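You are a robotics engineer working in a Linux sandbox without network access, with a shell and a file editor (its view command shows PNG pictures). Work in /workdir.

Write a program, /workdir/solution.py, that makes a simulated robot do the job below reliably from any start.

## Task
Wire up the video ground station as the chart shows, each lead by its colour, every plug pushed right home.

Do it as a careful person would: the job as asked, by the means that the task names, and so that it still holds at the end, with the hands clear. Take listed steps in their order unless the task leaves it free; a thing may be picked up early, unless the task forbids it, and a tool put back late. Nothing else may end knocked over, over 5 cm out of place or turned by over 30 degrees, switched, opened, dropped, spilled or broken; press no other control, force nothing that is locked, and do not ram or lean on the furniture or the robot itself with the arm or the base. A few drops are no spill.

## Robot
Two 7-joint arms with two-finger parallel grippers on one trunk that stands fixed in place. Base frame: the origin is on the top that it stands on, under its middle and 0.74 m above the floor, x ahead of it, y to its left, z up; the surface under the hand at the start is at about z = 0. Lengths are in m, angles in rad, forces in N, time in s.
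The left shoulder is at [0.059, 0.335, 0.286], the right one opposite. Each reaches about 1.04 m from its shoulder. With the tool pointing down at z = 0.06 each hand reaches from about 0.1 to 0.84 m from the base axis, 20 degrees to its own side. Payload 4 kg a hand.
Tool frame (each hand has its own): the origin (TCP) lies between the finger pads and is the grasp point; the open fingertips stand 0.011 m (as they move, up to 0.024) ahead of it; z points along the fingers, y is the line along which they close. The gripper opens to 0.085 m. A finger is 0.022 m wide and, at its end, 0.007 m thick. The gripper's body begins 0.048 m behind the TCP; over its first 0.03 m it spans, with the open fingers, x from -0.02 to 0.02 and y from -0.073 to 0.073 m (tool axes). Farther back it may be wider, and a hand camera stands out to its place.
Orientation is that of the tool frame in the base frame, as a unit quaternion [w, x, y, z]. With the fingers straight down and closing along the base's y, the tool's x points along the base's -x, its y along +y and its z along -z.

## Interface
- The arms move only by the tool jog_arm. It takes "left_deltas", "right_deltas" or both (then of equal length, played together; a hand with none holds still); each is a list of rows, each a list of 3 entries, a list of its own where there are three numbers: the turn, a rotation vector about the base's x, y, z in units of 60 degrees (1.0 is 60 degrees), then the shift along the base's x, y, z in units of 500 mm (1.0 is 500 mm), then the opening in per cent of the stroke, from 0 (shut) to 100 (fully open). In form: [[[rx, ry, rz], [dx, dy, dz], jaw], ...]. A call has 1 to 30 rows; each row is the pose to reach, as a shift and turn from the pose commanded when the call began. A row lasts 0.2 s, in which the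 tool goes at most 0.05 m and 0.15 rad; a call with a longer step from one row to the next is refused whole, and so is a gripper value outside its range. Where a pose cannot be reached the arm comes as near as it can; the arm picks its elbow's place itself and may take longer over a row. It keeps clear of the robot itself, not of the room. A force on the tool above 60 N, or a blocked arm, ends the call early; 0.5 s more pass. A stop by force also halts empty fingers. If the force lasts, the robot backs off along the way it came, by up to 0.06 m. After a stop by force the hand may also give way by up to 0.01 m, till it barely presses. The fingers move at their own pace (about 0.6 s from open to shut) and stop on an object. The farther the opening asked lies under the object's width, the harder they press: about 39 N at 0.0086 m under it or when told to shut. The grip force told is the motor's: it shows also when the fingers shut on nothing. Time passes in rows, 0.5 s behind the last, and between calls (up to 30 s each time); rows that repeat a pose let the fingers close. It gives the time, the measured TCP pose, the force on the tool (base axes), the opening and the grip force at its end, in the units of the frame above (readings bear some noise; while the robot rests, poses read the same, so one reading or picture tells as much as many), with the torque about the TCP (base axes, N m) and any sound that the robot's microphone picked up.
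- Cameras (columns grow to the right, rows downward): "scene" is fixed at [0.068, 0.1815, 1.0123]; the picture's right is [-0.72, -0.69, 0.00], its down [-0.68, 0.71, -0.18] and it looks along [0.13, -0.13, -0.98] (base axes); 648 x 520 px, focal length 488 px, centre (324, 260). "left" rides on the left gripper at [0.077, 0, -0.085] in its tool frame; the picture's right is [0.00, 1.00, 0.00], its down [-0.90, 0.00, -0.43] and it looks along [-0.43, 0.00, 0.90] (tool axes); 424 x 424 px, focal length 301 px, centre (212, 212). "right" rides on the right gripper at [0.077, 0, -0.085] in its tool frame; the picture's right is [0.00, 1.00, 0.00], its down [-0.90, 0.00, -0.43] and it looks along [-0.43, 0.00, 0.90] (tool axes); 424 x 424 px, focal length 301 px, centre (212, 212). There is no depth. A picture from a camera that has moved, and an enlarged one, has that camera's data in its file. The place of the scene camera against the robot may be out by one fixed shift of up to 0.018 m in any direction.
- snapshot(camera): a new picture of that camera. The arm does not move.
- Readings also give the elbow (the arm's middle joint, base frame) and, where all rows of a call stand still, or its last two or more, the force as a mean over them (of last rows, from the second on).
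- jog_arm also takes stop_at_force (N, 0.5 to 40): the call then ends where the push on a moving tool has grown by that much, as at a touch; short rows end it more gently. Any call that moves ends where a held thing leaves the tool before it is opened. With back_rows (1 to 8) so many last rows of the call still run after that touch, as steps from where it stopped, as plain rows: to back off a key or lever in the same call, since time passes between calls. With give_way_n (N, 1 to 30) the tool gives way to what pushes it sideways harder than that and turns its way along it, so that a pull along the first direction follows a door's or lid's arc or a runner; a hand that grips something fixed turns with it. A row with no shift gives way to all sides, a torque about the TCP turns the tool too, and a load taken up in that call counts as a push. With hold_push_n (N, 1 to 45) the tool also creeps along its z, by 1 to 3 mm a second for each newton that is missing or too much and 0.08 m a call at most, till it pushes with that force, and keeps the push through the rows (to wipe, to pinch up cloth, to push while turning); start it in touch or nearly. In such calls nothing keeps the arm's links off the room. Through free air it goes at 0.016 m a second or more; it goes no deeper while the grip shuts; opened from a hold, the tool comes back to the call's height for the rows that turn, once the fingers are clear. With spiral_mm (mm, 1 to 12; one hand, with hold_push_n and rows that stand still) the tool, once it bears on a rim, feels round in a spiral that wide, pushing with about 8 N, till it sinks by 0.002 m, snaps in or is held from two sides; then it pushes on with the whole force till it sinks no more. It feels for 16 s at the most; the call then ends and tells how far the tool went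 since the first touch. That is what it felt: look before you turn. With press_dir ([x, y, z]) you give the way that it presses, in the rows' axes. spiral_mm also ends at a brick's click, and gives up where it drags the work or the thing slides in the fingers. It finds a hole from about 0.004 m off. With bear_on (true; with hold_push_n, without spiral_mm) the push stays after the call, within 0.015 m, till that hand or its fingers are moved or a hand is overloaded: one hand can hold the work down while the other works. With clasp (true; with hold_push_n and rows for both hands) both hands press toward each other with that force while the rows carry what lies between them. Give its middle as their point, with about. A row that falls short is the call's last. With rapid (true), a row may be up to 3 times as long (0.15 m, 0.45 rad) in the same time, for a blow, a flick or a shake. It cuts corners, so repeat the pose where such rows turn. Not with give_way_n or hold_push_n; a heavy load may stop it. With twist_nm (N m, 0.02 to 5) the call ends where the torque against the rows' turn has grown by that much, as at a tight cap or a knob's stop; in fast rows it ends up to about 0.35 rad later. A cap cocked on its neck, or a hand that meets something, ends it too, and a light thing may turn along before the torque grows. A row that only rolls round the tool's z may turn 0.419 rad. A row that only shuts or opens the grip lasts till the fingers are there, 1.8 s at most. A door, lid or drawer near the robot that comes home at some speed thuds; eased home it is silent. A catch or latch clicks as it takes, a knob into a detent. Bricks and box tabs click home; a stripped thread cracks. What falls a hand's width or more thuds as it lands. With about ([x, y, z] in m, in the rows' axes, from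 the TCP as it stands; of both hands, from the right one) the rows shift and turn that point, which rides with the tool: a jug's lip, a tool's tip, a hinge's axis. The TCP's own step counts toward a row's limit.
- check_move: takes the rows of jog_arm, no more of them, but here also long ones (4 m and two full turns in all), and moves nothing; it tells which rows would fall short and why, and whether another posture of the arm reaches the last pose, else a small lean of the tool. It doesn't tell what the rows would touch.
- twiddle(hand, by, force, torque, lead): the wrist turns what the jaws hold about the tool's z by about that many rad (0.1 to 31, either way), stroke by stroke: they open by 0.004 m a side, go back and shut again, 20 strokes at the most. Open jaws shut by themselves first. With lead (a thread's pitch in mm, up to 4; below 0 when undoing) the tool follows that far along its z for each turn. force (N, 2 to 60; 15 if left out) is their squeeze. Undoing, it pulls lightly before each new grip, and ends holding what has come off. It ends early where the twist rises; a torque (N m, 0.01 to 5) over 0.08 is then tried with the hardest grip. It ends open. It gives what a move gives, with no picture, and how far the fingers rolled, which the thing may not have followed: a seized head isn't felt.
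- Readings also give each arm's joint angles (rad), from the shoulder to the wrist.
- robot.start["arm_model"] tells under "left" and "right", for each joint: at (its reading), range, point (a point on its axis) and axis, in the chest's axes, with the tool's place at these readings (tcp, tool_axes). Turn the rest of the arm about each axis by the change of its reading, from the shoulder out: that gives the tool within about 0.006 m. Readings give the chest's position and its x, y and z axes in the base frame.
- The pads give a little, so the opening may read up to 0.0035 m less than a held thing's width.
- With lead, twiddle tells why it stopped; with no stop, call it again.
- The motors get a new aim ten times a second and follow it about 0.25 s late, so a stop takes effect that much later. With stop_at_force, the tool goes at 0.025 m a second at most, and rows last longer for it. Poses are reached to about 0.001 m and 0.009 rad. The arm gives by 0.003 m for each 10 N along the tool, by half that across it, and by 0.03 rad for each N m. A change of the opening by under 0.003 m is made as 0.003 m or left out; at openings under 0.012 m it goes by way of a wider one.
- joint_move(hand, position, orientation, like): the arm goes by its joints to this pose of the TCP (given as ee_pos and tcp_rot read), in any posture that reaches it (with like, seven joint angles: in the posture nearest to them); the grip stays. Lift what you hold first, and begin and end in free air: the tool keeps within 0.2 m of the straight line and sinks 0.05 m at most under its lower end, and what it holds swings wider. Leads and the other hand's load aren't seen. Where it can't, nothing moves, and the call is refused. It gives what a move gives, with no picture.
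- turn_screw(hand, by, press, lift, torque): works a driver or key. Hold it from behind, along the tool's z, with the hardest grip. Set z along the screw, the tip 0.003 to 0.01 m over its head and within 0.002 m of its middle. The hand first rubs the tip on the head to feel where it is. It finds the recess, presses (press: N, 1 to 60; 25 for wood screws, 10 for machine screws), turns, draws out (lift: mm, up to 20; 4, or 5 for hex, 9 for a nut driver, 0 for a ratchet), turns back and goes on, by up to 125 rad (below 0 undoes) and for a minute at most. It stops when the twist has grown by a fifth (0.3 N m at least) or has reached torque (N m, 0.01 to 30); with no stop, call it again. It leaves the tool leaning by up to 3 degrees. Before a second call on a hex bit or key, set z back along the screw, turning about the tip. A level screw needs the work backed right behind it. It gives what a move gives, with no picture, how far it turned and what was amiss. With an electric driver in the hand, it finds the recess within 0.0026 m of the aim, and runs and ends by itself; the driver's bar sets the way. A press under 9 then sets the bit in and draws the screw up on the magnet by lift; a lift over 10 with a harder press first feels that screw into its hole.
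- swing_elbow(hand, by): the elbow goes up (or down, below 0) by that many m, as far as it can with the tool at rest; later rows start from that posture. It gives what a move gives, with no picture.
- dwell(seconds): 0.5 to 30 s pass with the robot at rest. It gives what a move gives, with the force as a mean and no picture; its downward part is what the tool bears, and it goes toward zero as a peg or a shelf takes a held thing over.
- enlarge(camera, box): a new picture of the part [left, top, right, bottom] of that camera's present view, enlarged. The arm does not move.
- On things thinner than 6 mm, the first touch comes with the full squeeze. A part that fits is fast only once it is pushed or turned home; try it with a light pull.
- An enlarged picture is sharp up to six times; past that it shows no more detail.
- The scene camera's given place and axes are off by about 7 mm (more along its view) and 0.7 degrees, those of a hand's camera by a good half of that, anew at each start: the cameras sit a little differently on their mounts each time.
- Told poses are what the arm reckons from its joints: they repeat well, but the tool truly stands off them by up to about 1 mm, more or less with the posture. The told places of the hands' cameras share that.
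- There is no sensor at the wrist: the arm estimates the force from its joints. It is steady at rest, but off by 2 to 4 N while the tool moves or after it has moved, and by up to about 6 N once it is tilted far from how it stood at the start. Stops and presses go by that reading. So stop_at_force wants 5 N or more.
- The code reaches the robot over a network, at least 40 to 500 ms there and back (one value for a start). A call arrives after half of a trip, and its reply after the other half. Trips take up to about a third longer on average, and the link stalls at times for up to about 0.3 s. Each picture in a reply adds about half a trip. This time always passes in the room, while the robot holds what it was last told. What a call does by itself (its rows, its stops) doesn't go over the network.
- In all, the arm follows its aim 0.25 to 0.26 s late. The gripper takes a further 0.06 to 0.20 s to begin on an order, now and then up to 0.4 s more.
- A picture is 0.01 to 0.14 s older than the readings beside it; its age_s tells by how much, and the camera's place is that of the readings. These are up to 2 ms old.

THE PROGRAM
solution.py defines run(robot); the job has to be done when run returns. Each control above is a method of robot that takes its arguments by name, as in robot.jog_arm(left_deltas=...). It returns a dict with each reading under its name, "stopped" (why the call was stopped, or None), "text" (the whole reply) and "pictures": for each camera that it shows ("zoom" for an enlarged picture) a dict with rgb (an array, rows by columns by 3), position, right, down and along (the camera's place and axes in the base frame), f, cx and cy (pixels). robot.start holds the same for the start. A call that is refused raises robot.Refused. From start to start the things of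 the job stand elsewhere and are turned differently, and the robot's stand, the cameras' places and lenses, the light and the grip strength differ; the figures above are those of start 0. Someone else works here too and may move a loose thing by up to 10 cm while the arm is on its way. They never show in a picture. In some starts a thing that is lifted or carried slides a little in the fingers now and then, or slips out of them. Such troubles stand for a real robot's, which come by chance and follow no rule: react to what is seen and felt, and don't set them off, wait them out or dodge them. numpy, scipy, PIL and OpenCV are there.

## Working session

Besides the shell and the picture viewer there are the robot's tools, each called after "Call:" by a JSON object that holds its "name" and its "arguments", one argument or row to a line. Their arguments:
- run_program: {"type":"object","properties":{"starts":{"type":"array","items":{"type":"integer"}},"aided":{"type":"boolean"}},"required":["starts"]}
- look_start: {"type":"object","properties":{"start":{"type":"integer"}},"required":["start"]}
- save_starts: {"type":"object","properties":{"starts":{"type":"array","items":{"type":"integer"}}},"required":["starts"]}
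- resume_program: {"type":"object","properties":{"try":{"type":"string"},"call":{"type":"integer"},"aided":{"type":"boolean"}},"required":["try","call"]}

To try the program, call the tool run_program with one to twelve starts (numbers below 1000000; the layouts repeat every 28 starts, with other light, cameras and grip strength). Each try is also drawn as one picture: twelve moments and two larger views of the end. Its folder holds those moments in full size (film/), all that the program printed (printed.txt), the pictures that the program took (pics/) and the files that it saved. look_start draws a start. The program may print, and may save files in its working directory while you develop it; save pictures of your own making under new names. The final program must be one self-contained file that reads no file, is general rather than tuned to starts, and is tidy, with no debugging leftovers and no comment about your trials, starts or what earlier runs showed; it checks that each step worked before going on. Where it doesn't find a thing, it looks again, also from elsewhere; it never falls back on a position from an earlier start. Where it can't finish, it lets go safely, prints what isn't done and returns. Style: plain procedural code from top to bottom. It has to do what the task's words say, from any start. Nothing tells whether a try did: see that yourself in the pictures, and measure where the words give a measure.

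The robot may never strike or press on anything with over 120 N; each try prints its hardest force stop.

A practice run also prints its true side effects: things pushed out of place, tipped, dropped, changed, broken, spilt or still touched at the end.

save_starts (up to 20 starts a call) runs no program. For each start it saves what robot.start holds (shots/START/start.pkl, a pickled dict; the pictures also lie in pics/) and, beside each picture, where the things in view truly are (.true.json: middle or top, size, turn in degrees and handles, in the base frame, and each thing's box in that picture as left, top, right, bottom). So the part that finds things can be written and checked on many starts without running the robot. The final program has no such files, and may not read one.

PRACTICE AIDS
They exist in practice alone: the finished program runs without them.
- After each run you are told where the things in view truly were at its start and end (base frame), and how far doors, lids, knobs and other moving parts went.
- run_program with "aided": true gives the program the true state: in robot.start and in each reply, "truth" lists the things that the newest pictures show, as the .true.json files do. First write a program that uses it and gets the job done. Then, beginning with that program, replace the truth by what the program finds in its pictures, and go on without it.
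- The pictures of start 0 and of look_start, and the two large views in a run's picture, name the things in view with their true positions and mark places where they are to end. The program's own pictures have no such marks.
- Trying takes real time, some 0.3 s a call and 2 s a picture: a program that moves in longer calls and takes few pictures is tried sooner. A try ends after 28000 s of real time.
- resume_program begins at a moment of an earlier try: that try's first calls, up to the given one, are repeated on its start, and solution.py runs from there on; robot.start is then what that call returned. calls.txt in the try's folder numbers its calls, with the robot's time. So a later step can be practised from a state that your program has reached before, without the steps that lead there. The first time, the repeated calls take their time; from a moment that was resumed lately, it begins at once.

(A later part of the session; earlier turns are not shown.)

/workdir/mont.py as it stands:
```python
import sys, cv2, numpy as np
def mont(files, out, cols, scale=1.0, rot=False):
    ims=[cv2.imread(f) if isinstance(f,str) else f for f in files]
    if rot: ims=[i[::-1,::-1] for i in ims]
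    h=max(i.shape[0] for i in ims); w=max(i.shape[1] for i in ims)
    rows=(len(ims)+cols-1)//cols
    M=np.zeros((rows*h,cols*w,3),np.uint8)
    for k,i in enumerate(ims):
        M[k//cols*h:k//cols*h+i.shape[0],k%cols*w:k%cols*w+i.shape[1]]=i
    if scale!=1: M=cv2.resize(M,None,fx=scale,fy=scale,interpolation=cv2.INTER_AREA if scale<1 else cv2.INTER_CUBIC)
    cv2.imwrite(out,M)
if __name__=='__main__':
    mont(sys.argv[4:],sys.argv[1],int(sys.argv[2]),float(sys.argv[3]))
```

View /workdir/v/a.png

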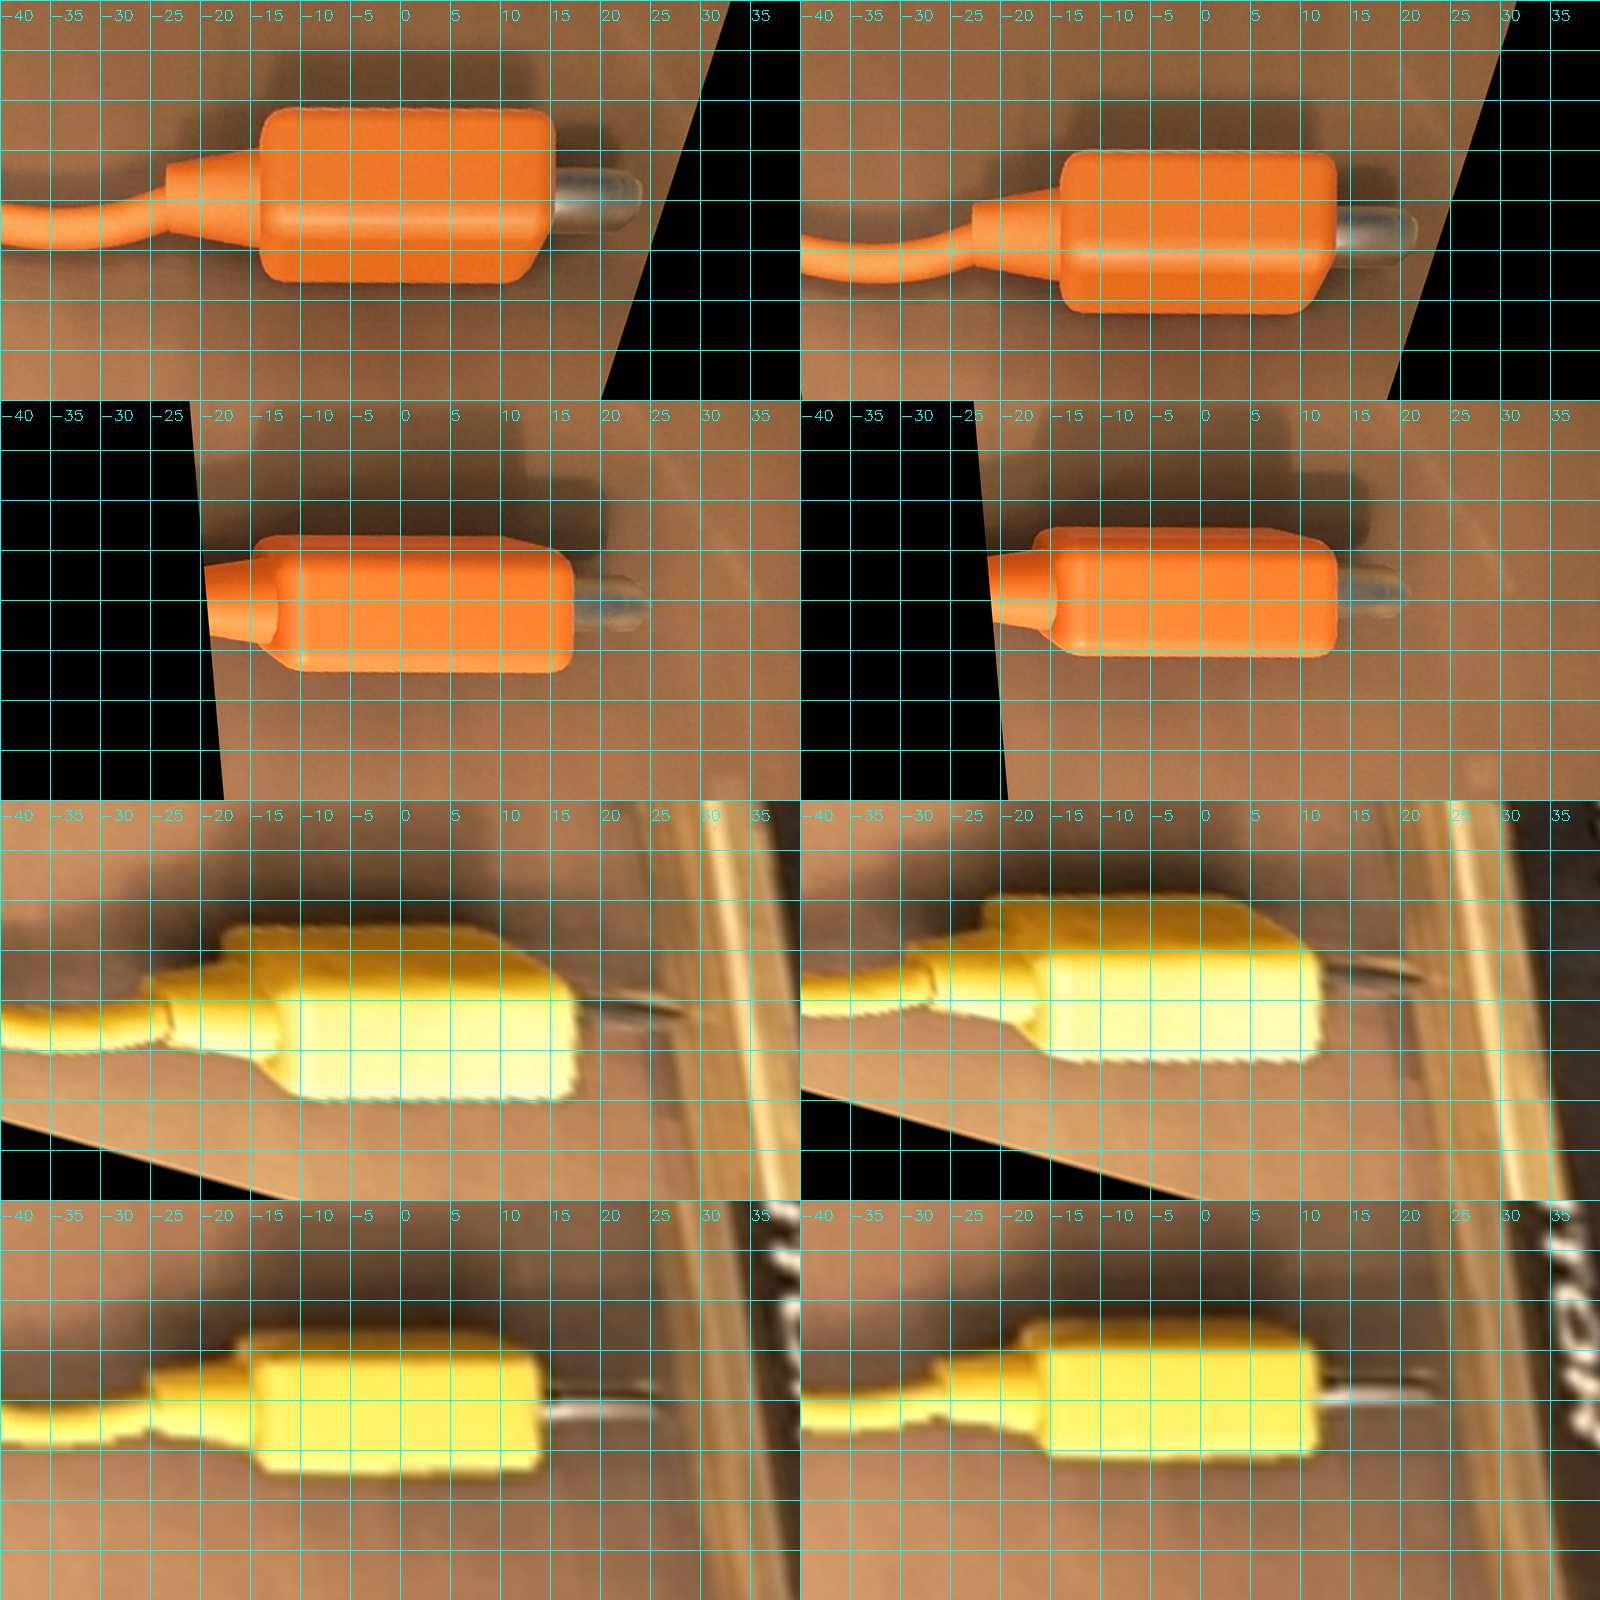

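Call:
{"name": "run_program", "arguments": {
  "starts": [0],
  "aided": true
}}

```text
start 0: the program ran to its end; ended at 31 s after 40 calls; force stops 0; side effects: none; picture: runs/005_start0/film.png
truly, at the start (base frame, m): white power lead middle [0.249, 0.396, 0.003]; white power plug middle [0.339, 0.367, 0.006], turned -123.0 degrees; white power plug middle [0.312, 0.325, 0.006], turned -123.0 degrees; green video lead middle [0.114, 0.078, 0.003]; green video plug middle [0.201, 0.173, 0.006], turned -54.0 degrees; green video plug middle [0.225, 0.121, 0.006], turned -52.0 degrees; orange power lead middle [0.203, -0.017, 0.004]; orange power plug middle [0.306, -0.006, 0.006], turned -95.0 degrees; orange power plug middle [0.298, -0.056, 0.006], turned -101.0 degrees; red power lead middle [0.194, -0.149, 0.002]; red power plug middle [0.316, -0.139, 0.006], turned -94.0 degrees; red power plug middle [0.307, -0.188, 0.006], turned -100.0 degrees; yellow video lead middle [0.262, -0.251, 0.003]; yellow video plug middle [0.358, -0.24, 0.006], turned -99.0 degrees; yellow video plug middle [0.35, -0.29, 0.006], turned -99.0 degrees; wiring chart middle [0.586, 0.06, 0.133], turned -90.0 degrees
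truly, at the end (base frame, m): white power lead middle [0.249, 0.396, 0.003]; white power plug middle [0.339, 0.367, 0.006], turned -123.0 degrees; white power plug middle [0.312, 0.325, 0.006], turned -123.0 degrees; green video lead middle [0.15, 0.051, 0.003]; green video plug middle [0.201, 0.172, 0.006], turned -45.0 degrees; green video plug middle [0.232, 0.119, 0.006], turned -27.0 degrees; orange power lead middle [0.251, -0.055, 0.015]; orange power plug middle [0.376, -0.073, 0.048], turned -90.0 degrees; orange power plug middle [0.306, -0.063, 0.006], turned -77.0 degrees; red power lead middle [0.194, -0.149, 0.002]; red power plug middle [0.316, -0.139, 0.006], turned -94.0 degrees; red power plug middle [0.307, -0.188, 0.006], turned -100.0 degrees; yellow video lead middle [0.262, -0.251, 0.003]; wiring chart middle [0.586, 0.06, 0.133], turned -90.0 degrees; wing rib middle [0.258, -0.387, 0.026], turned -90.0 degrees; wing rib middle [0.24, -0.414, 0.024], turned -90.0 degrees
7, 1.192, 0.33, 1.068] [0.189, -0.1669, 0.6521] 1.0
t: 24.7 [-0.28, 0.07, -0.23] []
go right [ 0.3665 -0.073   0.0706] -> [0.3661, -0.0735, 0.069] [0.19, 0.0, 0.982, -0.001] [-12.4, 0.3, -10.3] 0.012 None [0.925, 0.522, -0.007, 2.26, 1.201, 0.332, 1.068] [0.1909, -0.166, 0.6509] 1.8
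t: 26.1 [-0.33, 0.23, -0.21] [('heard', 'snap')]
go right [ 0.3685 -0.073   0.0706] -> [0.3662, -0.0734, 0.0691] [0.188, -0.001, 0.982, -0.002] [-15.5, -0.8, -10.8] 0.012 None [0.915, 0.522, -0.017, 2.257, 1.183, 0.337, 1.087] [0.1922, -0.167, 0.651] 1.0
t: 27.2 [-0.37, 0.26, -0.22] []
go right [ 0.3705 -0.073   0.0706] -> [0.3663, -0.0734, 0.0693] [0.186, -0.001, 0.982, -0.001] [-22.8, -2.3, -12.1] 0.012 None [0.906, 0.52, -0.023, 2.255, 1.173, 0.337, 1.101] [0.1929, -0.169, 0.6509] 1.3
t: 28.5 [-0.2, 0.59, -0.19] []
t: 28.5
left_ee_pos: [0.3993, 0.2998, 0.3996]
left_tcp_rot: [0.001, 0.001, 1.0, 0.0]
left_wrist_force: [-0.6, -0.8, -0.7]
left_ft_torque: [0.12, -0.03, 0.14]
left_width: 0.0853
left_finger_force: 0.1
left_joint angles: [-0.37, 0.086, -0.503, 1.484, 0.042, 1.581, 3.012]
left_elbow: [0.0881, 0.3478, 0.7048]
right_ee_pos: [0.3663, -0.0734, 0.0693]
right_tcp_rot: [0.186, -0.001, 0.982, -0.001]
right_wrist_force: [-22.8, -2.3, -12.1]
right_ft_torque: [-0.2, 0.59, -0.19]
right_width: 0.012
right_finger_force: 38.9
right_joint angles: [0.906, 0.52, -0.023, 2.255, 1.173, 0.337, 1.101]
right_elbow: [0.1929, -0.169, 0.6509]
right joints allow a turn about the tool's z of: [6.283, -2.094]
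chest position: [-0.0, 0.0, 0.2858]
chest axes: [[1.0, 0.0, -0.0001], [0.0, 1.0, 0.0], [0.0001, 0.0, 1.0]]
go right [ 0.3663 -0.0734  0.0693] -> [0.3708, -0.0698, 0.0727] [0.198, 0.001, 0.98, 0.004] [-15.8, 2.2, -10.4] 0.0291 None [0.935, 0.517, 0.007, 2.257, 1.222, 0.328, 1.044] [0.1881, -0.1661, 0.6522] 1.4
go right [ 0.3463 -0.0734  0.1193] -> [0.3568, -0.0743, 0.126] [0.206, 0.003, 0.978, 0.001] [0.0, -0.1, -0.1] 0.0299 None [0.86, 0.367, -0.143, 2.243, 0.962, 0.487, 1.292] [0.1619, -0.2199, 0.679] 0.7
[{'name': 'orange power lead', 'centre': [0.251, -0.055, 0.015], 'corners': [[0.194, -0.081, 0.009], [0.355, -0.073, 0.048], [0.355, -0.073, 0.048], [0.189, -0.034, 0.006]], 'top_z': 0.048}, {'name': 'orange power plug', 'centre': [0.376, -0.073, 0.048], 'size': [0.012, 0.012, 0.046], 'yaw': -90.0, 'tilt': 90, 'foot_top_z': [0.042, 0.054]}, {'name': 'orange power plug', 'centre': [0.306, -0.063, 0.006], 'size': [0.012, 0.012, 0.046], 'yaw': -77.0, 'tilt': 90, 'foot_top_z': [0.0, 0.012]}]
```

```bash
cd /workdir; grep -E "^go|heard|^t:.*\[" runs/005_start0/printed.txt | cut -c1-230; python3 - <<'E'
from mont import mont
import glob
f=sorted(glob.glob('runs/005_start0/pics/0[0-9][0-9]_*.png'))[3:-1]
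print(f)
mont(f,'v/a.png',5,0.92,rot=True)
E
```

```text
go left [0.4 0.3 0.4] -> [0.3993, 0.2999, 0.3997] [0.001, 0.0, 1.0, 0.0] [-0.5, -0.9, -0.6] 0.0853 None [-0.37, 0.084, -0.503, 1.485, 0.04, 1.581, 3.012] [0.0881, 0.3478, 0.7048] 0.8
go right [0.3  0.06 0.1 ] -> [0.3008, 0.0594, 0.1] [0.19, 0.0, 0.982, -0.002] [0.3, 0.6, 0.1] 0.0853 None [1.068, 0.586, -0.267, 1.939, 0.848, 0.714, 1.178] [0.176, -0.13, 0.637] 1.6
go right [0.3  0.06 0.04] -> [0.2998, 0.061, 0.0406] [0.192, -0.002, 0.981, 0.001] [0.1, 1.6, 0.2] 0.0125 None [1.164, 0.703, -0.14, 1.981, 0.979, 0.56, 1.011] [0.1719, -0.083, 0.6071] 1.1
go right [0.3   0.06  0.018] -> [0.2994, 0.0604, 0.0267] [0.191, 0.002, 0.982, 0.0] [-0.5, 1.8, 0.3] 0.0125 stopped in row 10 (right hand): the force on the tool changed by as much as was asked; the commanded pose now lies on the 
go right [0.3  0.06 0.06] -> [0.2995, 0.0595, 0.06] [0.191, 0.002, 0.982, 0.0] [-2.2, 0.2, -1.0] 0.0304 None [1.134, 0.663, -0.18, 1.972, 0.934, 0.609, 1.061] [0.174, -0.098, 0.618] 0.7
go right [ 0.2956 -0.0051  0.067 ] -> [0.2959, -0.0053, 0.0668] [0.191, 0.041, 0.981, -0.008] [-0.1, 1.2, -0.1] 0.0304 None [1.131, 0.576, -0.126, 2.147, 0.984, 0.538, 0.937] [0.162, -0.1259, 0.6391] 0.7
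go right [ 0.2956 -0.0051  0.027 ] -> [0.2951, -0.0048, 0.0267] [0.191, 0.041, 0.981, -0.01] [-1.5, 1.9, -0.2] 0.0304 None [1.201, 0.677, -0.035, 2.162, 1.124, 0.44, 0.768] [0.16, -0.086, 0.614] 1.1
go right [ 0.2956 -0.0051  0.027 ] -> [0.2963, -0.0046, 0.0275] [0.188, 0.041, 0.981, -0.006] [-0.9, 2.2, 0.4] 0.012 None [1.19, 0.674, -0.037, 2.164, 1.126, 0.431, 0.775] [0.162, -0.089, 0.615] 1.1
go right [ 0.2956 -0.0051  0.071 ] -> [0.2951, -0.0056, 0.0717] [0.192, 0.043, 0.98, -0.008] [-0.1, 0.9, -1.5] 0.012 None [1.119, 0.564, -0.145, 2.145, 0.974, 0.557, 0.942] [0.163, -0.1311, 0.642] 2.0
go right [ 0.3365 -0.073   0.0706] -> [0.3366, -0.0726, 0.07] [0.19, 0.002, 0.982, 0.0] [-1.0, 0.8, 0.0] 0.012 None [1.016, 0.503, 0.009, 2.311, 1.227, 0.339, 0.956] [0.1709, -0.161, 0.655] 1.8
go right [ 0.3525 -0.073   0.0706] -> [0.3531, -0.0732, 0.0704] [0.191, 0.002, 0.982, 0.0] [-1.0, 1.7, -0.7] 0.012 None [0.963, 0.511, 0.0, 2.283, 1.208, 0.337, 1.021] [0.182, -0.1639, 0.6531] 1.5
go right [ 0.3545 -0.073   0.0706] -> [0.3545, -0.0733, 0.0708] [0.191, -0.003, 0.982, 0.0] [-0.7, 2.6, -1.2] 0.012 None [0.956, 0.508, -0.002, 2.283, 1.21, 0.333, 1.033] [0.1819, -0.166, 0.653] 1.0
t: 18.8 [-0.29, -0.37, -0.39] []
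go right [ 0.3565 -0.073   0.0706] -> [0.3562, -0.0727, 0.0702] [0.191, 0.002, 0.982, 0.0] [0.6, 0.2, -0.6] 0.012 None [0.953, 0.513, -0.003, 2.276, 1.203, 0.337, 1.035] [0.1838, -0.1651, 0.6522] 1.2
t: 19.9 [-0.16, -0.34, -0.2] []
go right [ 0.3585 -0.073   0.0706] -> [0.3571, -0.0733, 0.0694] [0.187, 0.002, 0.982, -0.001] [-4.4, 0.0, -3.1] 0.012 None [0.937, 0.515, -0.014, 2.272, 1.187, 0.337, 1.058] [0.187, -0.1661, 0.652] 1.2
t: 21.1 [-0.21, -0.22, -0.16] []
go right [ 0.3605 -0.073   0.0706] -> [0.3584, -0.0736, 0.0696] [0.187, -0.004, 0.982, -0.002] [-8.5, -0.4, -3.1] 0.012 None [0.932, 0.515, -0.017, 2.271, 1.189, 0.337, 1.072] [0.188, -0.167, 0.6519] 1.3
t: 22.2 [-0.13, -0.21, -0.21] []
go right [ 0.3625 -0.073   0.0706] -> [0.3609, -0.0736, 0.0692] [0.189, -0.002, 0.982, 0.0] [-11.4, 0.6, -4.1] 0.012 None [0.937, 0.517, -0.002, 2.272, 1.21, 0.326, 1.049] [0.1869, -0.1659, 0.6521] 1.6
t: 23.6 [-0.34, -0.01, -0.2] []
go right [ 0.3645 -0.073   0.0706] -> [0.3619, -0.0733, 0.0693] [0.187, 0.001, 0.982, 0.001] [-15.7, -0.5, -4.8] 0.012 None [0.925, 0.517, -0.012, 2.267, 1.192, 0.33, 1.068] [0.189, -0.1669, 0.6521] 1.0
t: 24.7 [-0.28, 0.07, -0.23] []
go right [ 0.3665 -0.073   0.0706] -> [0.3661, -0.0735, 0.069] [0.19, 0.0, 0.982, -0.001] [-12.4, 0.3, -10.3] 0.012 None [0.925, 0.522, -0.007, 2.26, 1.201, 0.332, 1.068] [0.1909, -0.166, 0.6509] 1.8
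t: 26.1 [-0.33, 0.23, -0.21] [('heard', 'snap')]
go right [ 0.3685 -0.073   0.0706] -> [0.3662, -0.0734, 0.0691] [0.188, -0.001, 0.982, -0.002] [-15.5, -0.8, -10.8] 0.012 None [0.915, 0.522, -0.017, 2.257, 1.183, 0.337, 1.087] [0.1922, -0.167, 0.651] 1.0
t: 27.2 [-0.37, 0.26, -0.22] []
go right [ 0.3705 -0.073   0.0706] -> [0.3663, -0.0734, 0.0693] [0.186, -0.001, 0.982, -0.001] [-22.8, -2.3, -12.1] 0.012 None [0.906, 0.52, -0.023, 2.255, 1.173, 0.337, 1.101] [0.1929, -0.169, 0.6509] 1.3
t: 28.5 [-0.2, 0.59, -0.19] []
go right [ 0.3663 -0.0734  0.0693] -> [0.3708, -0.0698, 0.0727] [0.198, 0.001, 0.98, 0.004] [-15.8, 2.2, -10.4] 0.0291 None [0.935, 0.517, 0.007, 2.257, 1.222, 0.328, 1.044] [0.1881, -0.1661, 0.6522] 1.4
go right [ 0.3463 -0.0734  0.1193] -> [0.3568, -0.0743, 0.126] [0.206, 0.003, 0.978, 0.001] [0.0, -0.1, -0.1] 0.0299 None [0.86, 0.367, -0.143, 2.243, 0.962, 0.487, 1.292] [0.1619, -0.2199, 0.679] 0.7
['runs/005_start0/pics/010_right.png', 'runs/005_start0/pics/012_right.png', 'runs/005_start0/pics/014_right.png', 'runs/005_start0/pics/015_zoom.png', 'runs/005_start0/pics/019_right.png', 'runs/005_start0/pics/020_zoom.png', 'runs/005_start0/pics/022_zoom.png', 'runs/005_start0/pics/024_zoom.png', 'runs/005_start0/pics/026_zoom.png', 'runs/005_start0/pics/028_zoom.png', 'runs/005_start0/pics/031_zoom.png', 'runs/005_start0/pics/033_zoom.png', 'runs/005_start0/pics/035_zoom.png', 'runs/005_start0/pics/037_zoom.png', 'runs/005_start0/pics/039_zoom.png', 'runs/005_start0/pics/042_zoom.png', 'runs/005_start0/pics/044_right.png']
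```

View /workdir/v/a.png

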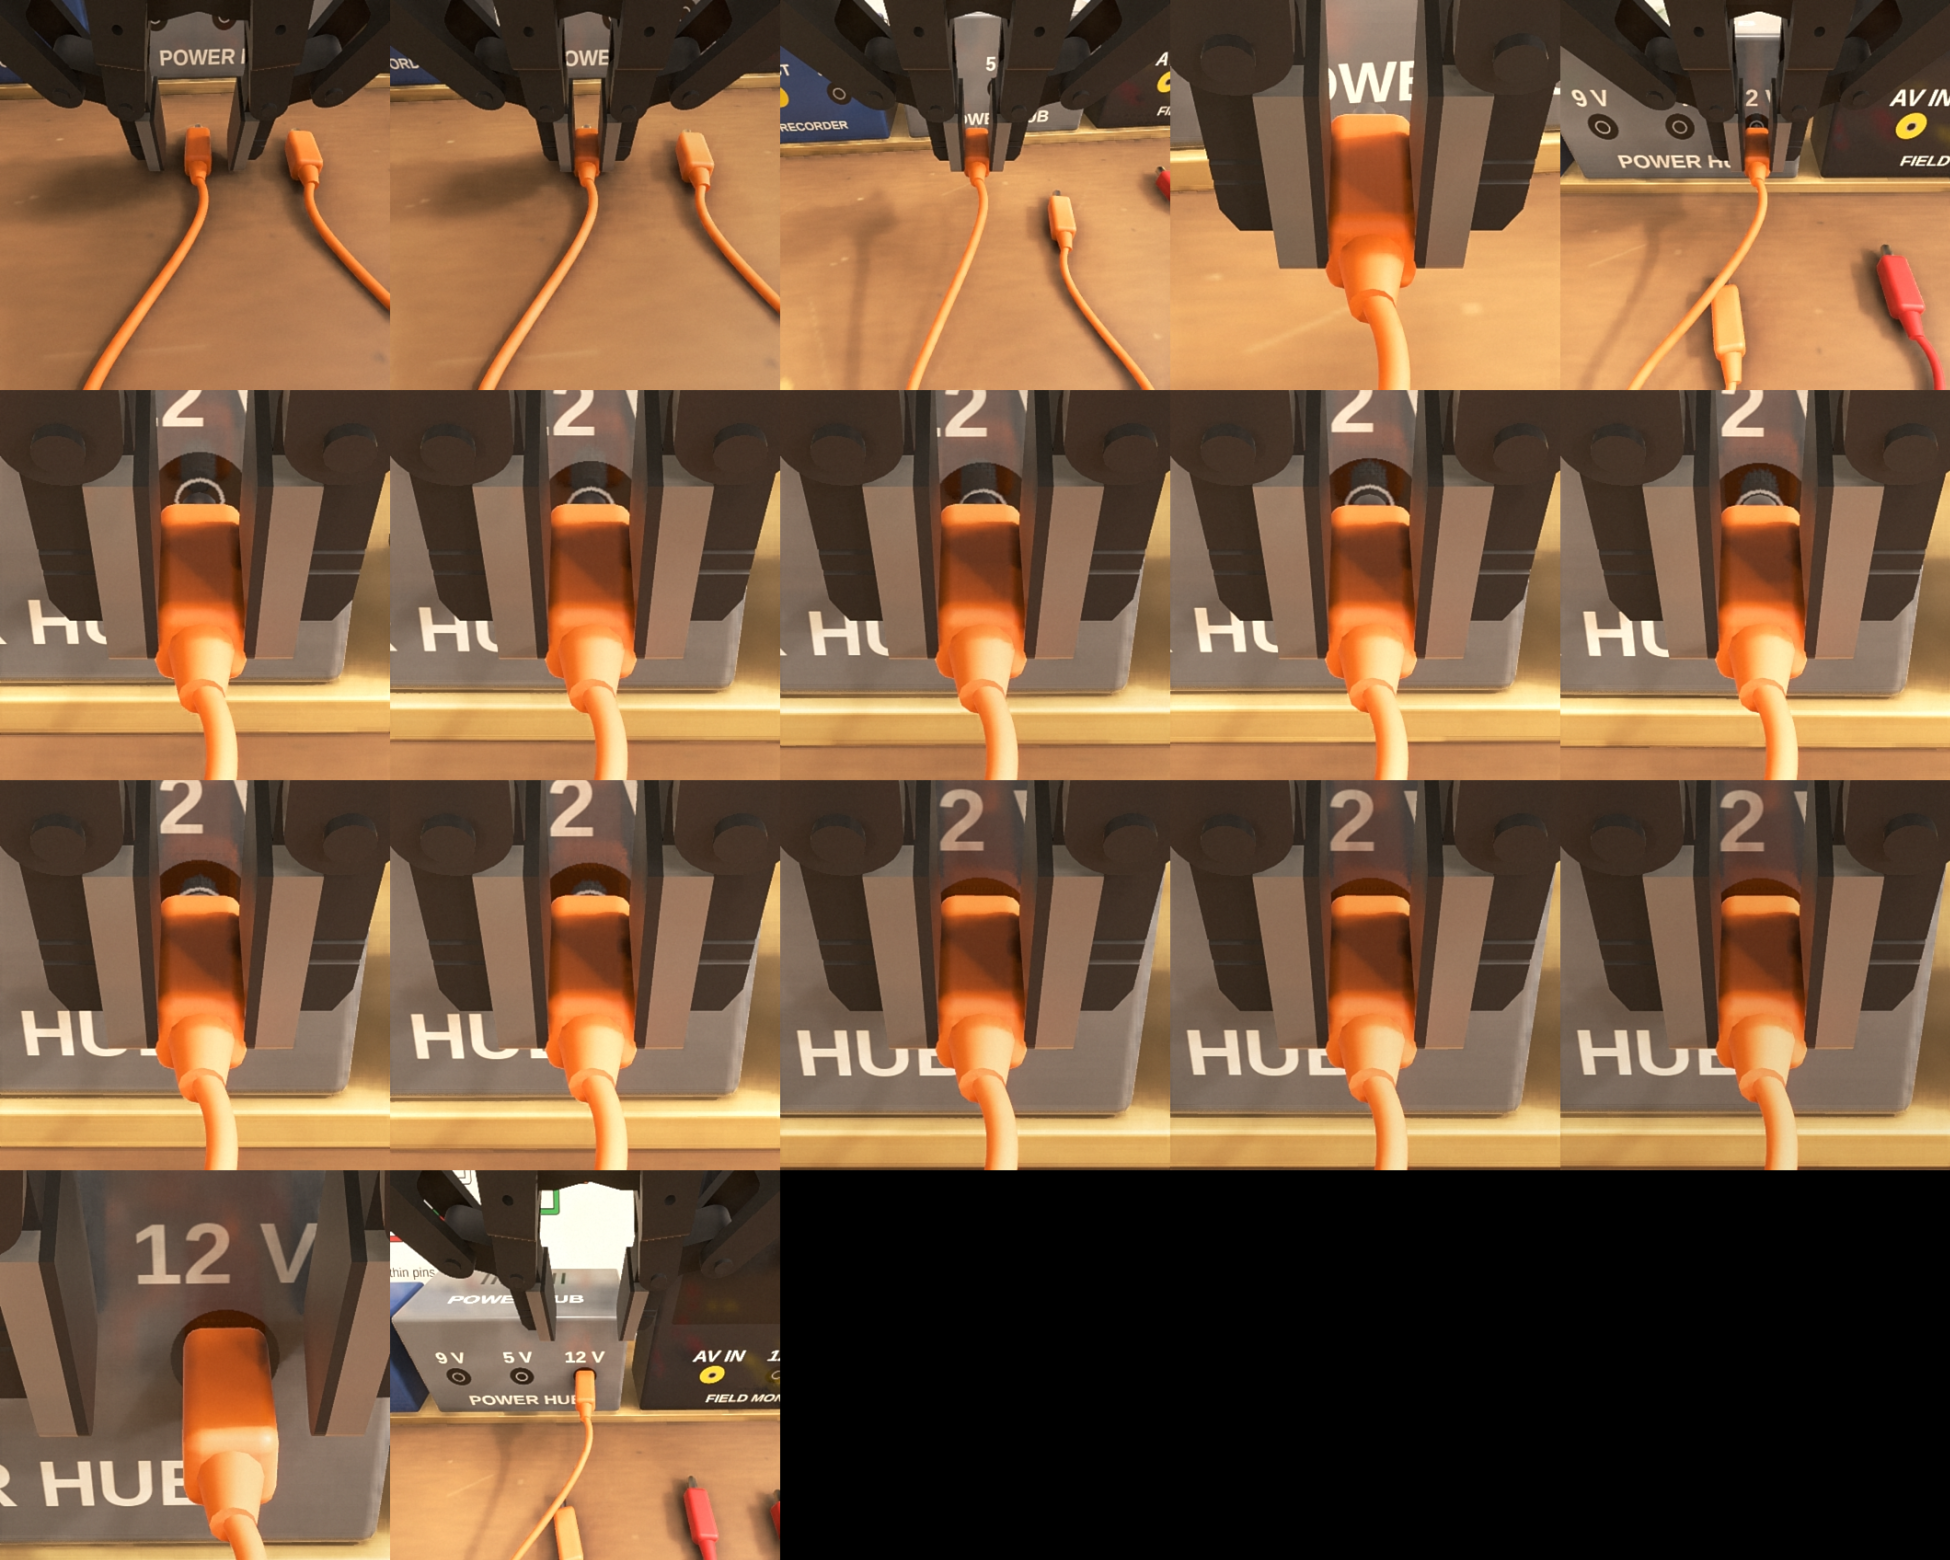

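```bash
cd /workdir; grep -m1 -A2 "stopped in" runs/005_start0/printed.txt | cut -c130-700;  cat > lib0.py <<'E'
import numpy as np, cv2, pickle, time
from scipy.spatial.transform import Rotation as Rot
def quatR(q): return Rot.from_quat([q[1],q[2],q[3],q[0]]).as_matrix()
DOWN=np.diag([-1.,1,-1])
def toolR(yaw,tilt,roll=0):
    return Rot.from_euler('z',yaw).as_matrix()@Rot.from_euler('x',roll).as_matrix()@Rot.from_euler('y',-tilt).as_matrix()@DOWN
S={}
def init(robot):
    r=robot.start
    for h in ('left','right'): S[h]=(np.array(r[h+'_ee_pos']),quatR(r[h+'_tcp_rot']))
def go(robot,hand,p,R,jaw,step=0.04,**kw):
    p0,R0=S[hand]; p=np.array(p,float)
    d=p-p0; w=Rot.from_matrix(R@R0.T).as_rotvec()
    n=int(max(1,np.ceil(np.linalg.norm(d)/step),np.ceil(np.linalg.norm(w)/0.13)))
    rows=[[list(w*k/n/(np.pi/3)),list(d*k/n/0.5),jaw] for k in range(1,n+1)]
    t=time.time()
    r=robot.jog_arm(**{hand+'_deltas':rows},**kw)
    S[hand]=(np.array(r[hand+'_ee_pos']),quatR(r[hand+'_tcp_rot'])) if r['stopped'] else (p,R)
    print('go',hand,np.round(p,4),'->',r[hand+'_ee_pos'],np.round(Rot.from_matrix(quatR(r[hand+'_tcp_rot'])@R.T).as_rotvec(),3),r[hand+'_wrist_force'],r[hand+'_width'],r[hand+'_joint angles'],r[hand+'_elbow'],r.get('heard',''),r['stopped'] or '',round(time.time()-t,1))
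    return r
def pick(robot,hand,C,yaw,T):
    a=np.array([np.cos(yaw),np.sin(yaw),0]); R=toolR(yaw,T)
    G=np.array(C)-a*0.002; G[2]=0.0235*np.cos(T)+0.011*abs(np.sin(T))+0.0012; G-=a*(G[2]-0.006)*np.tan(T)
    go(robot,hand,G+[0,0,0.05],R,35)
    go(robot,hand,G,R,35)
    go(robot,hand,G,R,0)
    go(robot,hand,G+[0,0,0.03],R,0)
    return G,R
def truth(robot,col):
    r=robot.snapshot(camera='scene')
    print([(t['centre'],t.get('yaw'),t.get('tilt')) for t in r['truth'] if col in t['name'] and 'plug' in t['name']])
E
cat lib0.py > solution.py; cat >> solution.py <<'E'
def run(robot):
    init(robot)
    T=np.radians(22)
    go(robot,'right',[0.30,-0.45,0.40],toolR(0,0.0),100)
    go(robot,'left',[0.28,0.05,0.30],toolR(0,0.1),100)
    go(robot,'left',[0.28,-0.2,0.15],toolR(0,T),100)
    G,R=pick(robot,'left',[0.358-0.0025,-0.24,0.006],np.radians(-9),T)
    R=toolR(0,T)
    go(robot,'left',[0.28,-0.2,0.10],R,0); truth(robot,'yellow')
    go(robot,'left',[0.28,-0.1,0.15],R,0); truth(robot,'yellow')
    go(robot,'left',[0.28,-0.05,0.25],R,0); truth(robot,'yellow')
    go(robot,'left',[0.28,0.0,0.36],R,0); truth(robot,'yellow')
    go(robot,'right',[0.26,-0.25,0.22],toolR(1.57,0.9),100)
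    robot.snapshot(camera='right')
    go(robot,'left',[0.28,0.05,0.36],R,0); truth(robot,'yellow')
    robot.snapshot(camera='right')
    robot.dwell(seconds=2); truth(robot,'yellow')
    robot.snapshot(camera='right')
    for z in [0.3,0.25,0.2,0.15,0.1,0.07]:
        go(robot,'left',[0.33,0.08,z],R,0); truth(robot,'yellow')
        robot.snapshot(camera='right')
E
```

```text
ght hand): the force on the tool changed by as much as was asked; the commanded pose now lies on the row's line, as far along as the tool got [1.182, 0.735, -0.115, 1.983, 1.009, 0.532, 0.963] [0.1719, -0.072, 0.5988] 2.1
```

Call:
{"name": "run_program", "arguments": {
  "starts": [0],
  "aided": true
}}

```text
start 0: the program ran to its end; ended at 33 s after 41 calls; force stops 0; side effects: gs yellow lead a is still touched; picture: runs/006_start0/film.png
truly, at the start (base frame, m): white power lead middle [0.249, 0.396, 0.003]; white power plug middle [0.339, 0.367, 0.006], turned -123.0 degrees; white power plug middle [0.312, 0.325, 0.006], turned -123.0 degrees; green video lead middle [0.114, 0.078, 0.003]; green video plug middle [0.201, 0.173, 0.006], turned -54.0 degrees; green video plug middle [0.225, 0.121, 0.006], turned -52.0 degrees; orange power lead middle [0.203, -0.017, 0.004]; orange power plug middle [0.306, -0.006, 0.006], turned -95.0 degrees; orange power plug middle [0.298, -0.056, 0.006], turned -101.0 degrees; red power lead middle [0.194, -0.149, 0.002]; red power plug middle [0.316, -0.139, 0.006], turned -94.0 degrees; red power plug middle [0.307, -0.188, 0.006], turned -100.0 degrees; yellow video lead middle [0.262, -0.251, 0.003]; yellow video plug middle [0.358, -0.24, 0.006], turned -99.0 degrees; yellow video plug middle [0.35, -0.29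, 0.006], turned -99.0 degrees; wiring chart middle [0.586, 0.06, 0.133], turned -90.0 degrees
truly, at the end (base frame, m): white power lead middle [0.249, 0.396, 0.003]; white power plug middle [0.339, 0.367, 0.006], turned -123.0 degrees; white power plug middle [0.312, 0.325, 0.006], turned -123.0 degrees; green video lead middle [0.114, 0.079, 0.003]; green video plug middle [0.201, 0.173, 0.006], turned -54.0 degrees; green video plug middle [0.225, 0.121, 0.006], turned -53.0 degrees; orange power lead middle [0.203, -0.016, 0.004]; orange power plug middle [0.306, -0.006, 0.006], turned -95.0 degrees; orange power plug middle [0.298, -0.055, 0.006], turned -105.0 degrees; red power lead middle [0.195, -0.148, 0.002]; red power plug middle [0.316, -0.139, 0.006], turned -94.0 degrees; red power plug middle [0.306, -0.187, 0.006], turned -104.0 degrees; yellow video lead middle [0.273, 0.141, 0.032]; yellow video plug middle [0.344, 0.081, 0.049], turned -90.0 degrees; yellow video plug middle [0.229, 0.056, 0.007], turned 72.0 degrees; wing rib middle [0.258, -0.387, 0.026], turned -90.0 degrees
]
go left [ 0.28 -0.05  0.25] -> [0.2797, -0.0487, 0.2502] [-0.     0.002  0.002] [-0.6, -2.8, -0.8] 0.012 [0.817, 0.354, -0.642, 1.777, 0.665, 1.115, 1.405] [0.162, 0.231, 0.682]   2.3
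[([0.293, -0.049, 0.229], -90.0, 90), ([0.257, -0.176, 0.015], 105.0, 56)]
go left [0.28 0.   0.36] -> [0.2804, 0.0009, 0.3597] [0.    0.004 0.   ] [0.4, 0.3, -1.0] 0.012 [0.66, 0.131, -0.681, 1.651, 0.468, 1.321, 1.707] [0.1049, 0.3039, 0.7029]   2.9
[([0.294, 0.001, 0.339], -90.0, 90), ([0.209, 0.075, 0.046], 77.0, 20)]
go right [ 0.26 -0.25  0.22] -> [0.2624, -0.2595, 0.2289] [-0.037  0.032 -0.075] [-1.0, 1.8, 2.1] 0.0853 [2.063, -1.827, 0.438, 2.393, 0.763, 1.607, 3.065] [0.258, -0.686, 0.182]   5.0
go left [0.28 0.05 0.36] -> [0.28, 0.0506, 0.3601] [-0.     0.002  0.002] [-1.3, -1.5, -0.5] 0.012 [0.559, -0.01, -0.635, 1.768, 0.367, 1.255, 1.854] [0.0559, 0.34, 0.707]   1.8
[([0.293, 0.051, 0.34], -90.0, 90), ([0.225, 0.015, 0.04], 94.0, 5)]
[([0.293, 0.05, 0.339], -90.0, 90), ([0.226, 0.037, 0.037], 91.0, 2)]
go left [0.33 0.08 0.3 ] -> [0.3301, 0.0805, 0.2993] [0.002 0.002 0.   ] [-0.9, -1.5, 0.7] 0.012 [0.473, 0.026, -0.548, 1.939, 0.401, 1.011, 1.936] [0.0701, 0.332, 0.7071]   1.9
[([0.343, 0.081, 0.279], -90.0, 90), ([0.231, 0.05, 0.022], 104.0, 33)]
go left [0.33 0.08 0.25] -> [0.3299, 0.0802, 0.2503] [0.    0.002 0.   ] [0.3, -1.0, 1.5] 0.012 [0.499, 0.096, -0.553, 2.053, 0.504, 0.873, 1.794] [0.0951, 0.318, 0.705]   1.3
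[([0.343, 0.081, 0.229], -90.0, 90), ([0.231, 0.059, 0.013], 110.0, 61)]
go left [0.33 0.08 0.2 ] -> [0.3295, 0.0798, 0.1998] [0.002 0.002 0.   ] [-0.9, 0.0, 0.8] 0.012 [0.553, 0.192, -0.531, 2.154, 0.663, 0.744, 1.595] [0.129, 0.2951, 0.7002]   1.5
[([0.343, 0.08, 0.179], -90.0, 90), ([0.228, 0.058, 0.008], 78.0, 79)]
go left [0.33 0.08 0.15] -> [0.3296, 0.0799, 0.1495] [0.    0.002 0.   ] [-0.8, 1.4, 1.0] 0.012 [0.641, 0.304, -0.457, 2.239, 0.878, 0.623, 1.346] [0.1619, 0.261, 0.6881]   1.5
[([0.343, 0.08, 0.129], -90.0, 90), ([0.228, 0.056, 0.007], 72.0, 86)]
go left [0.33 0.08 0.1 ] -> [0.3297, 0.0801, 0.1] [0.002 0.002 0.   ] [-1.3, 1.4, 1.0] 0.012 [0.752, 0.428, -0.337, 2.306, 1.154, 0.515, 1.044] [0.19, 0.216, 0.6701]   1.3
[([0.343, 0.081, 0.079], -90.0, 90), ([0.229, 0.056, 0.007], 73.0, 84)]
go left [0.33 0.08 0.07] -> [0.3307, 0.0805, 0.0696] [0.    0.002 0.   ] [-2.1, -0.7, 0.3] 0.012 [0.913, 0.501, -0.129, 2.337, 1.332, 0.398, 0.85] [0.1871, 0.174, 0.6549]   1.1
[([0.344, 0.081, 0.049], -90.0, 90), ([0.229, 0.056, 0.007], 72.0, 83)]
```

```bash
cd /workdir; cut -c1-250 runs/006_start0/printed.txt | head -14; python3 - <<'E'
from mont import mont
import glob,cv2
f=sorted(glob.glob('runs/006_start0/pics/0[0-9][0-9]_*.png'))[3:]
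print(f)
s=[cv2.imread(x)[60:440,100:520] for x in f if 'scene' in x]
r=[cv2.imread(x)[::-1,::-1] for x in f if 'right' in x]
mont(s+r,'v/a.png',5,0.92)
E
```

```text
go right [ 0.3  -0.45  0.4 ] -> [0.3003, -0.4507, 0.3995] [0.008 0.    0.   ] [-2.7, 0.4, 0.5] 0.0853 [1.091, -0.426, 1.014, 1.684, 0.353, 1.684, 3.063] [-0.0099, -0.4841, 0.6711]   1.6
go left [0.28 0.05 0.3 ] -> [0.2795, 0.0504, 0.3001] [ 0.002 -0.    -0.004] [-0.2, 0.4, 1.4] 0.0853 [0.284, 0.152, -0.787, 1.772, 0.208, 1.22, 2.014] [0.1192, 0.3199, 0.702]   1.0
go left [ 0.28 -0.2   0.15] -> [0.28, -0.2, 0.149] [0.003 0.004 0.005] [-1.6, 1.4, 0.2] 0.0853 [1.079, 0.787, -0.539, 1.401, 0.841, 1.159, 1.257] [0.2051, 0.072, 0.585]   1.2
go left [ 0.3451 -0.2384  0.0771] -> [0.3456, -0.2385, 0.0775] [-0.002  0.001  0.002] [-1.4, -0.1, 1.8] 0.0299 [1.005, 0.949, -0.515, 1.323, 0.958, 0.997, 1.435] [0.2482, 0.046, 0.5329]   1.4
go left [ 0.3451 -0.2384  0.0271] -> [0.3447, -0.2388, 0.0274] [-0.004  0.001 -0.001] [-0.9, 1.8, 1.1] 0.0299 [1.026, 1.021, -0.471, 1.344, 1.007, 0.916, 1.367] [0.2501, 0.0271, 0.508]   0.6
go left [ 0.3451 -0.2384  0.0271] -> [0.3447, -0.2383, 0.0272] [-0.002  0.003 -0.   ] [-0.8, 1.1, 0.4] 0.012 [1.026, 1.021, -0.471, 1.344, 1.005, 0.916, 1.367] [0.2509, 0.0279, 0.5081]   0.9
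go left [ 0.3451 -0.2384  0.0571] -> [0.345, -0.2377, 0.0569] [-0.002  0.003  0.002] [0.9, -1.0, -0.7] 0.012 [1.014, 0.977, -0.496, 1.335, 0.974, 0.962, 1.408] [0.2492, 0.038, 0.524]   1.0
go left [ 0.28 -0.2   0.1 ] -> [0.2792, -0.1996, 0.1] [-0.001 -0.003  0.004] [-0.3, -0.7, 0.2] 0.012 [1.103, 0.845, -0.49, 1.459, 0.89, 1.056, 1.18] [0.206, 0.0542, 0.5681]   1.6
[([0.293, -0.199, 0.079], -90.0, 90), ([0.35, -0.289, 0.006], -100.0, 90)]
go left [ 0.28 -0.1   0.15] -> [0.2797, -0.0993, 0.1498] [ 0.001 -0.     0.004] [-0.7, -0.2, -0.9] 0.012 [0.97, 0.597, -0.539, 1.775, 0.85, 0.979, 1.173] [0.197, 0.141, 0.6359]   1.9
[([0.293, -0.099, 0.129], -90.0, 90), ([0.332, -0.271, 0.007], 139.0, 83)]
go left [ 0.28 -0.05  0.25] -> [0.2797, -0.0487, 0.2502] [-0.     0.002  0.002] [-0.6, -2.8, -0.8] 0.012 [0.817, 0.354, -0.642, 1.777, 0.665, 1.115, 1.405] [0.162, 0.231, 0.682]   2.3
[([0.293, -0.049, 0.229], -90.0, 90), ([0.257, -0.176, 0.015], 105.0, 56)]
go left [0.28 0.   0.36] -> [0.2804, 0.0009, 0.3597] [0.    0.004 0.   ] [0.4, 0.3, -1.0] 0.012 [0.66, 0.131, -0.681, 1.651, 0.468, 1.321, 1.707] [0.1049, 0.3039, 0.7029]   2.9
['runs/006_start0/pics/011_scene.png', 'runs/006_start0/pics/013_scene.png', 'runs/006_start0/pics/015_scene.png', 'runs/006_start0/pics/017_scene.png', 'runs/006_start0/pics/019_right.png', 'runs/006_start0/pics/021_scene.png', 'runs/006_start0/pics/022_right.png', 'runs/006_start0/pics/024_scene.png', 'runs/006_start0/pics/025_right.png', 'runs/006_start0/pics/027_scene.png', 'runs/006_start0/pics/028_right.png', 'runs/006_start0/pics/030_scene.png', 'runs/006_start0/pics/031_right.png', 'runs/006_start0/pics/033_scene.png', 'runs/006_start0/pics/034_right.png', 'runs/006_start0/pics/036_scene.png', 'runs/006_start0/pics/037_right.png', 'runs/006_start0/pics/039_scene.png',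 'runs/006_start0/pics/040_right.png', 'runs/006_start0/pics/042_scene.png', 'runs/006_start0/pics/043_right.png']
```

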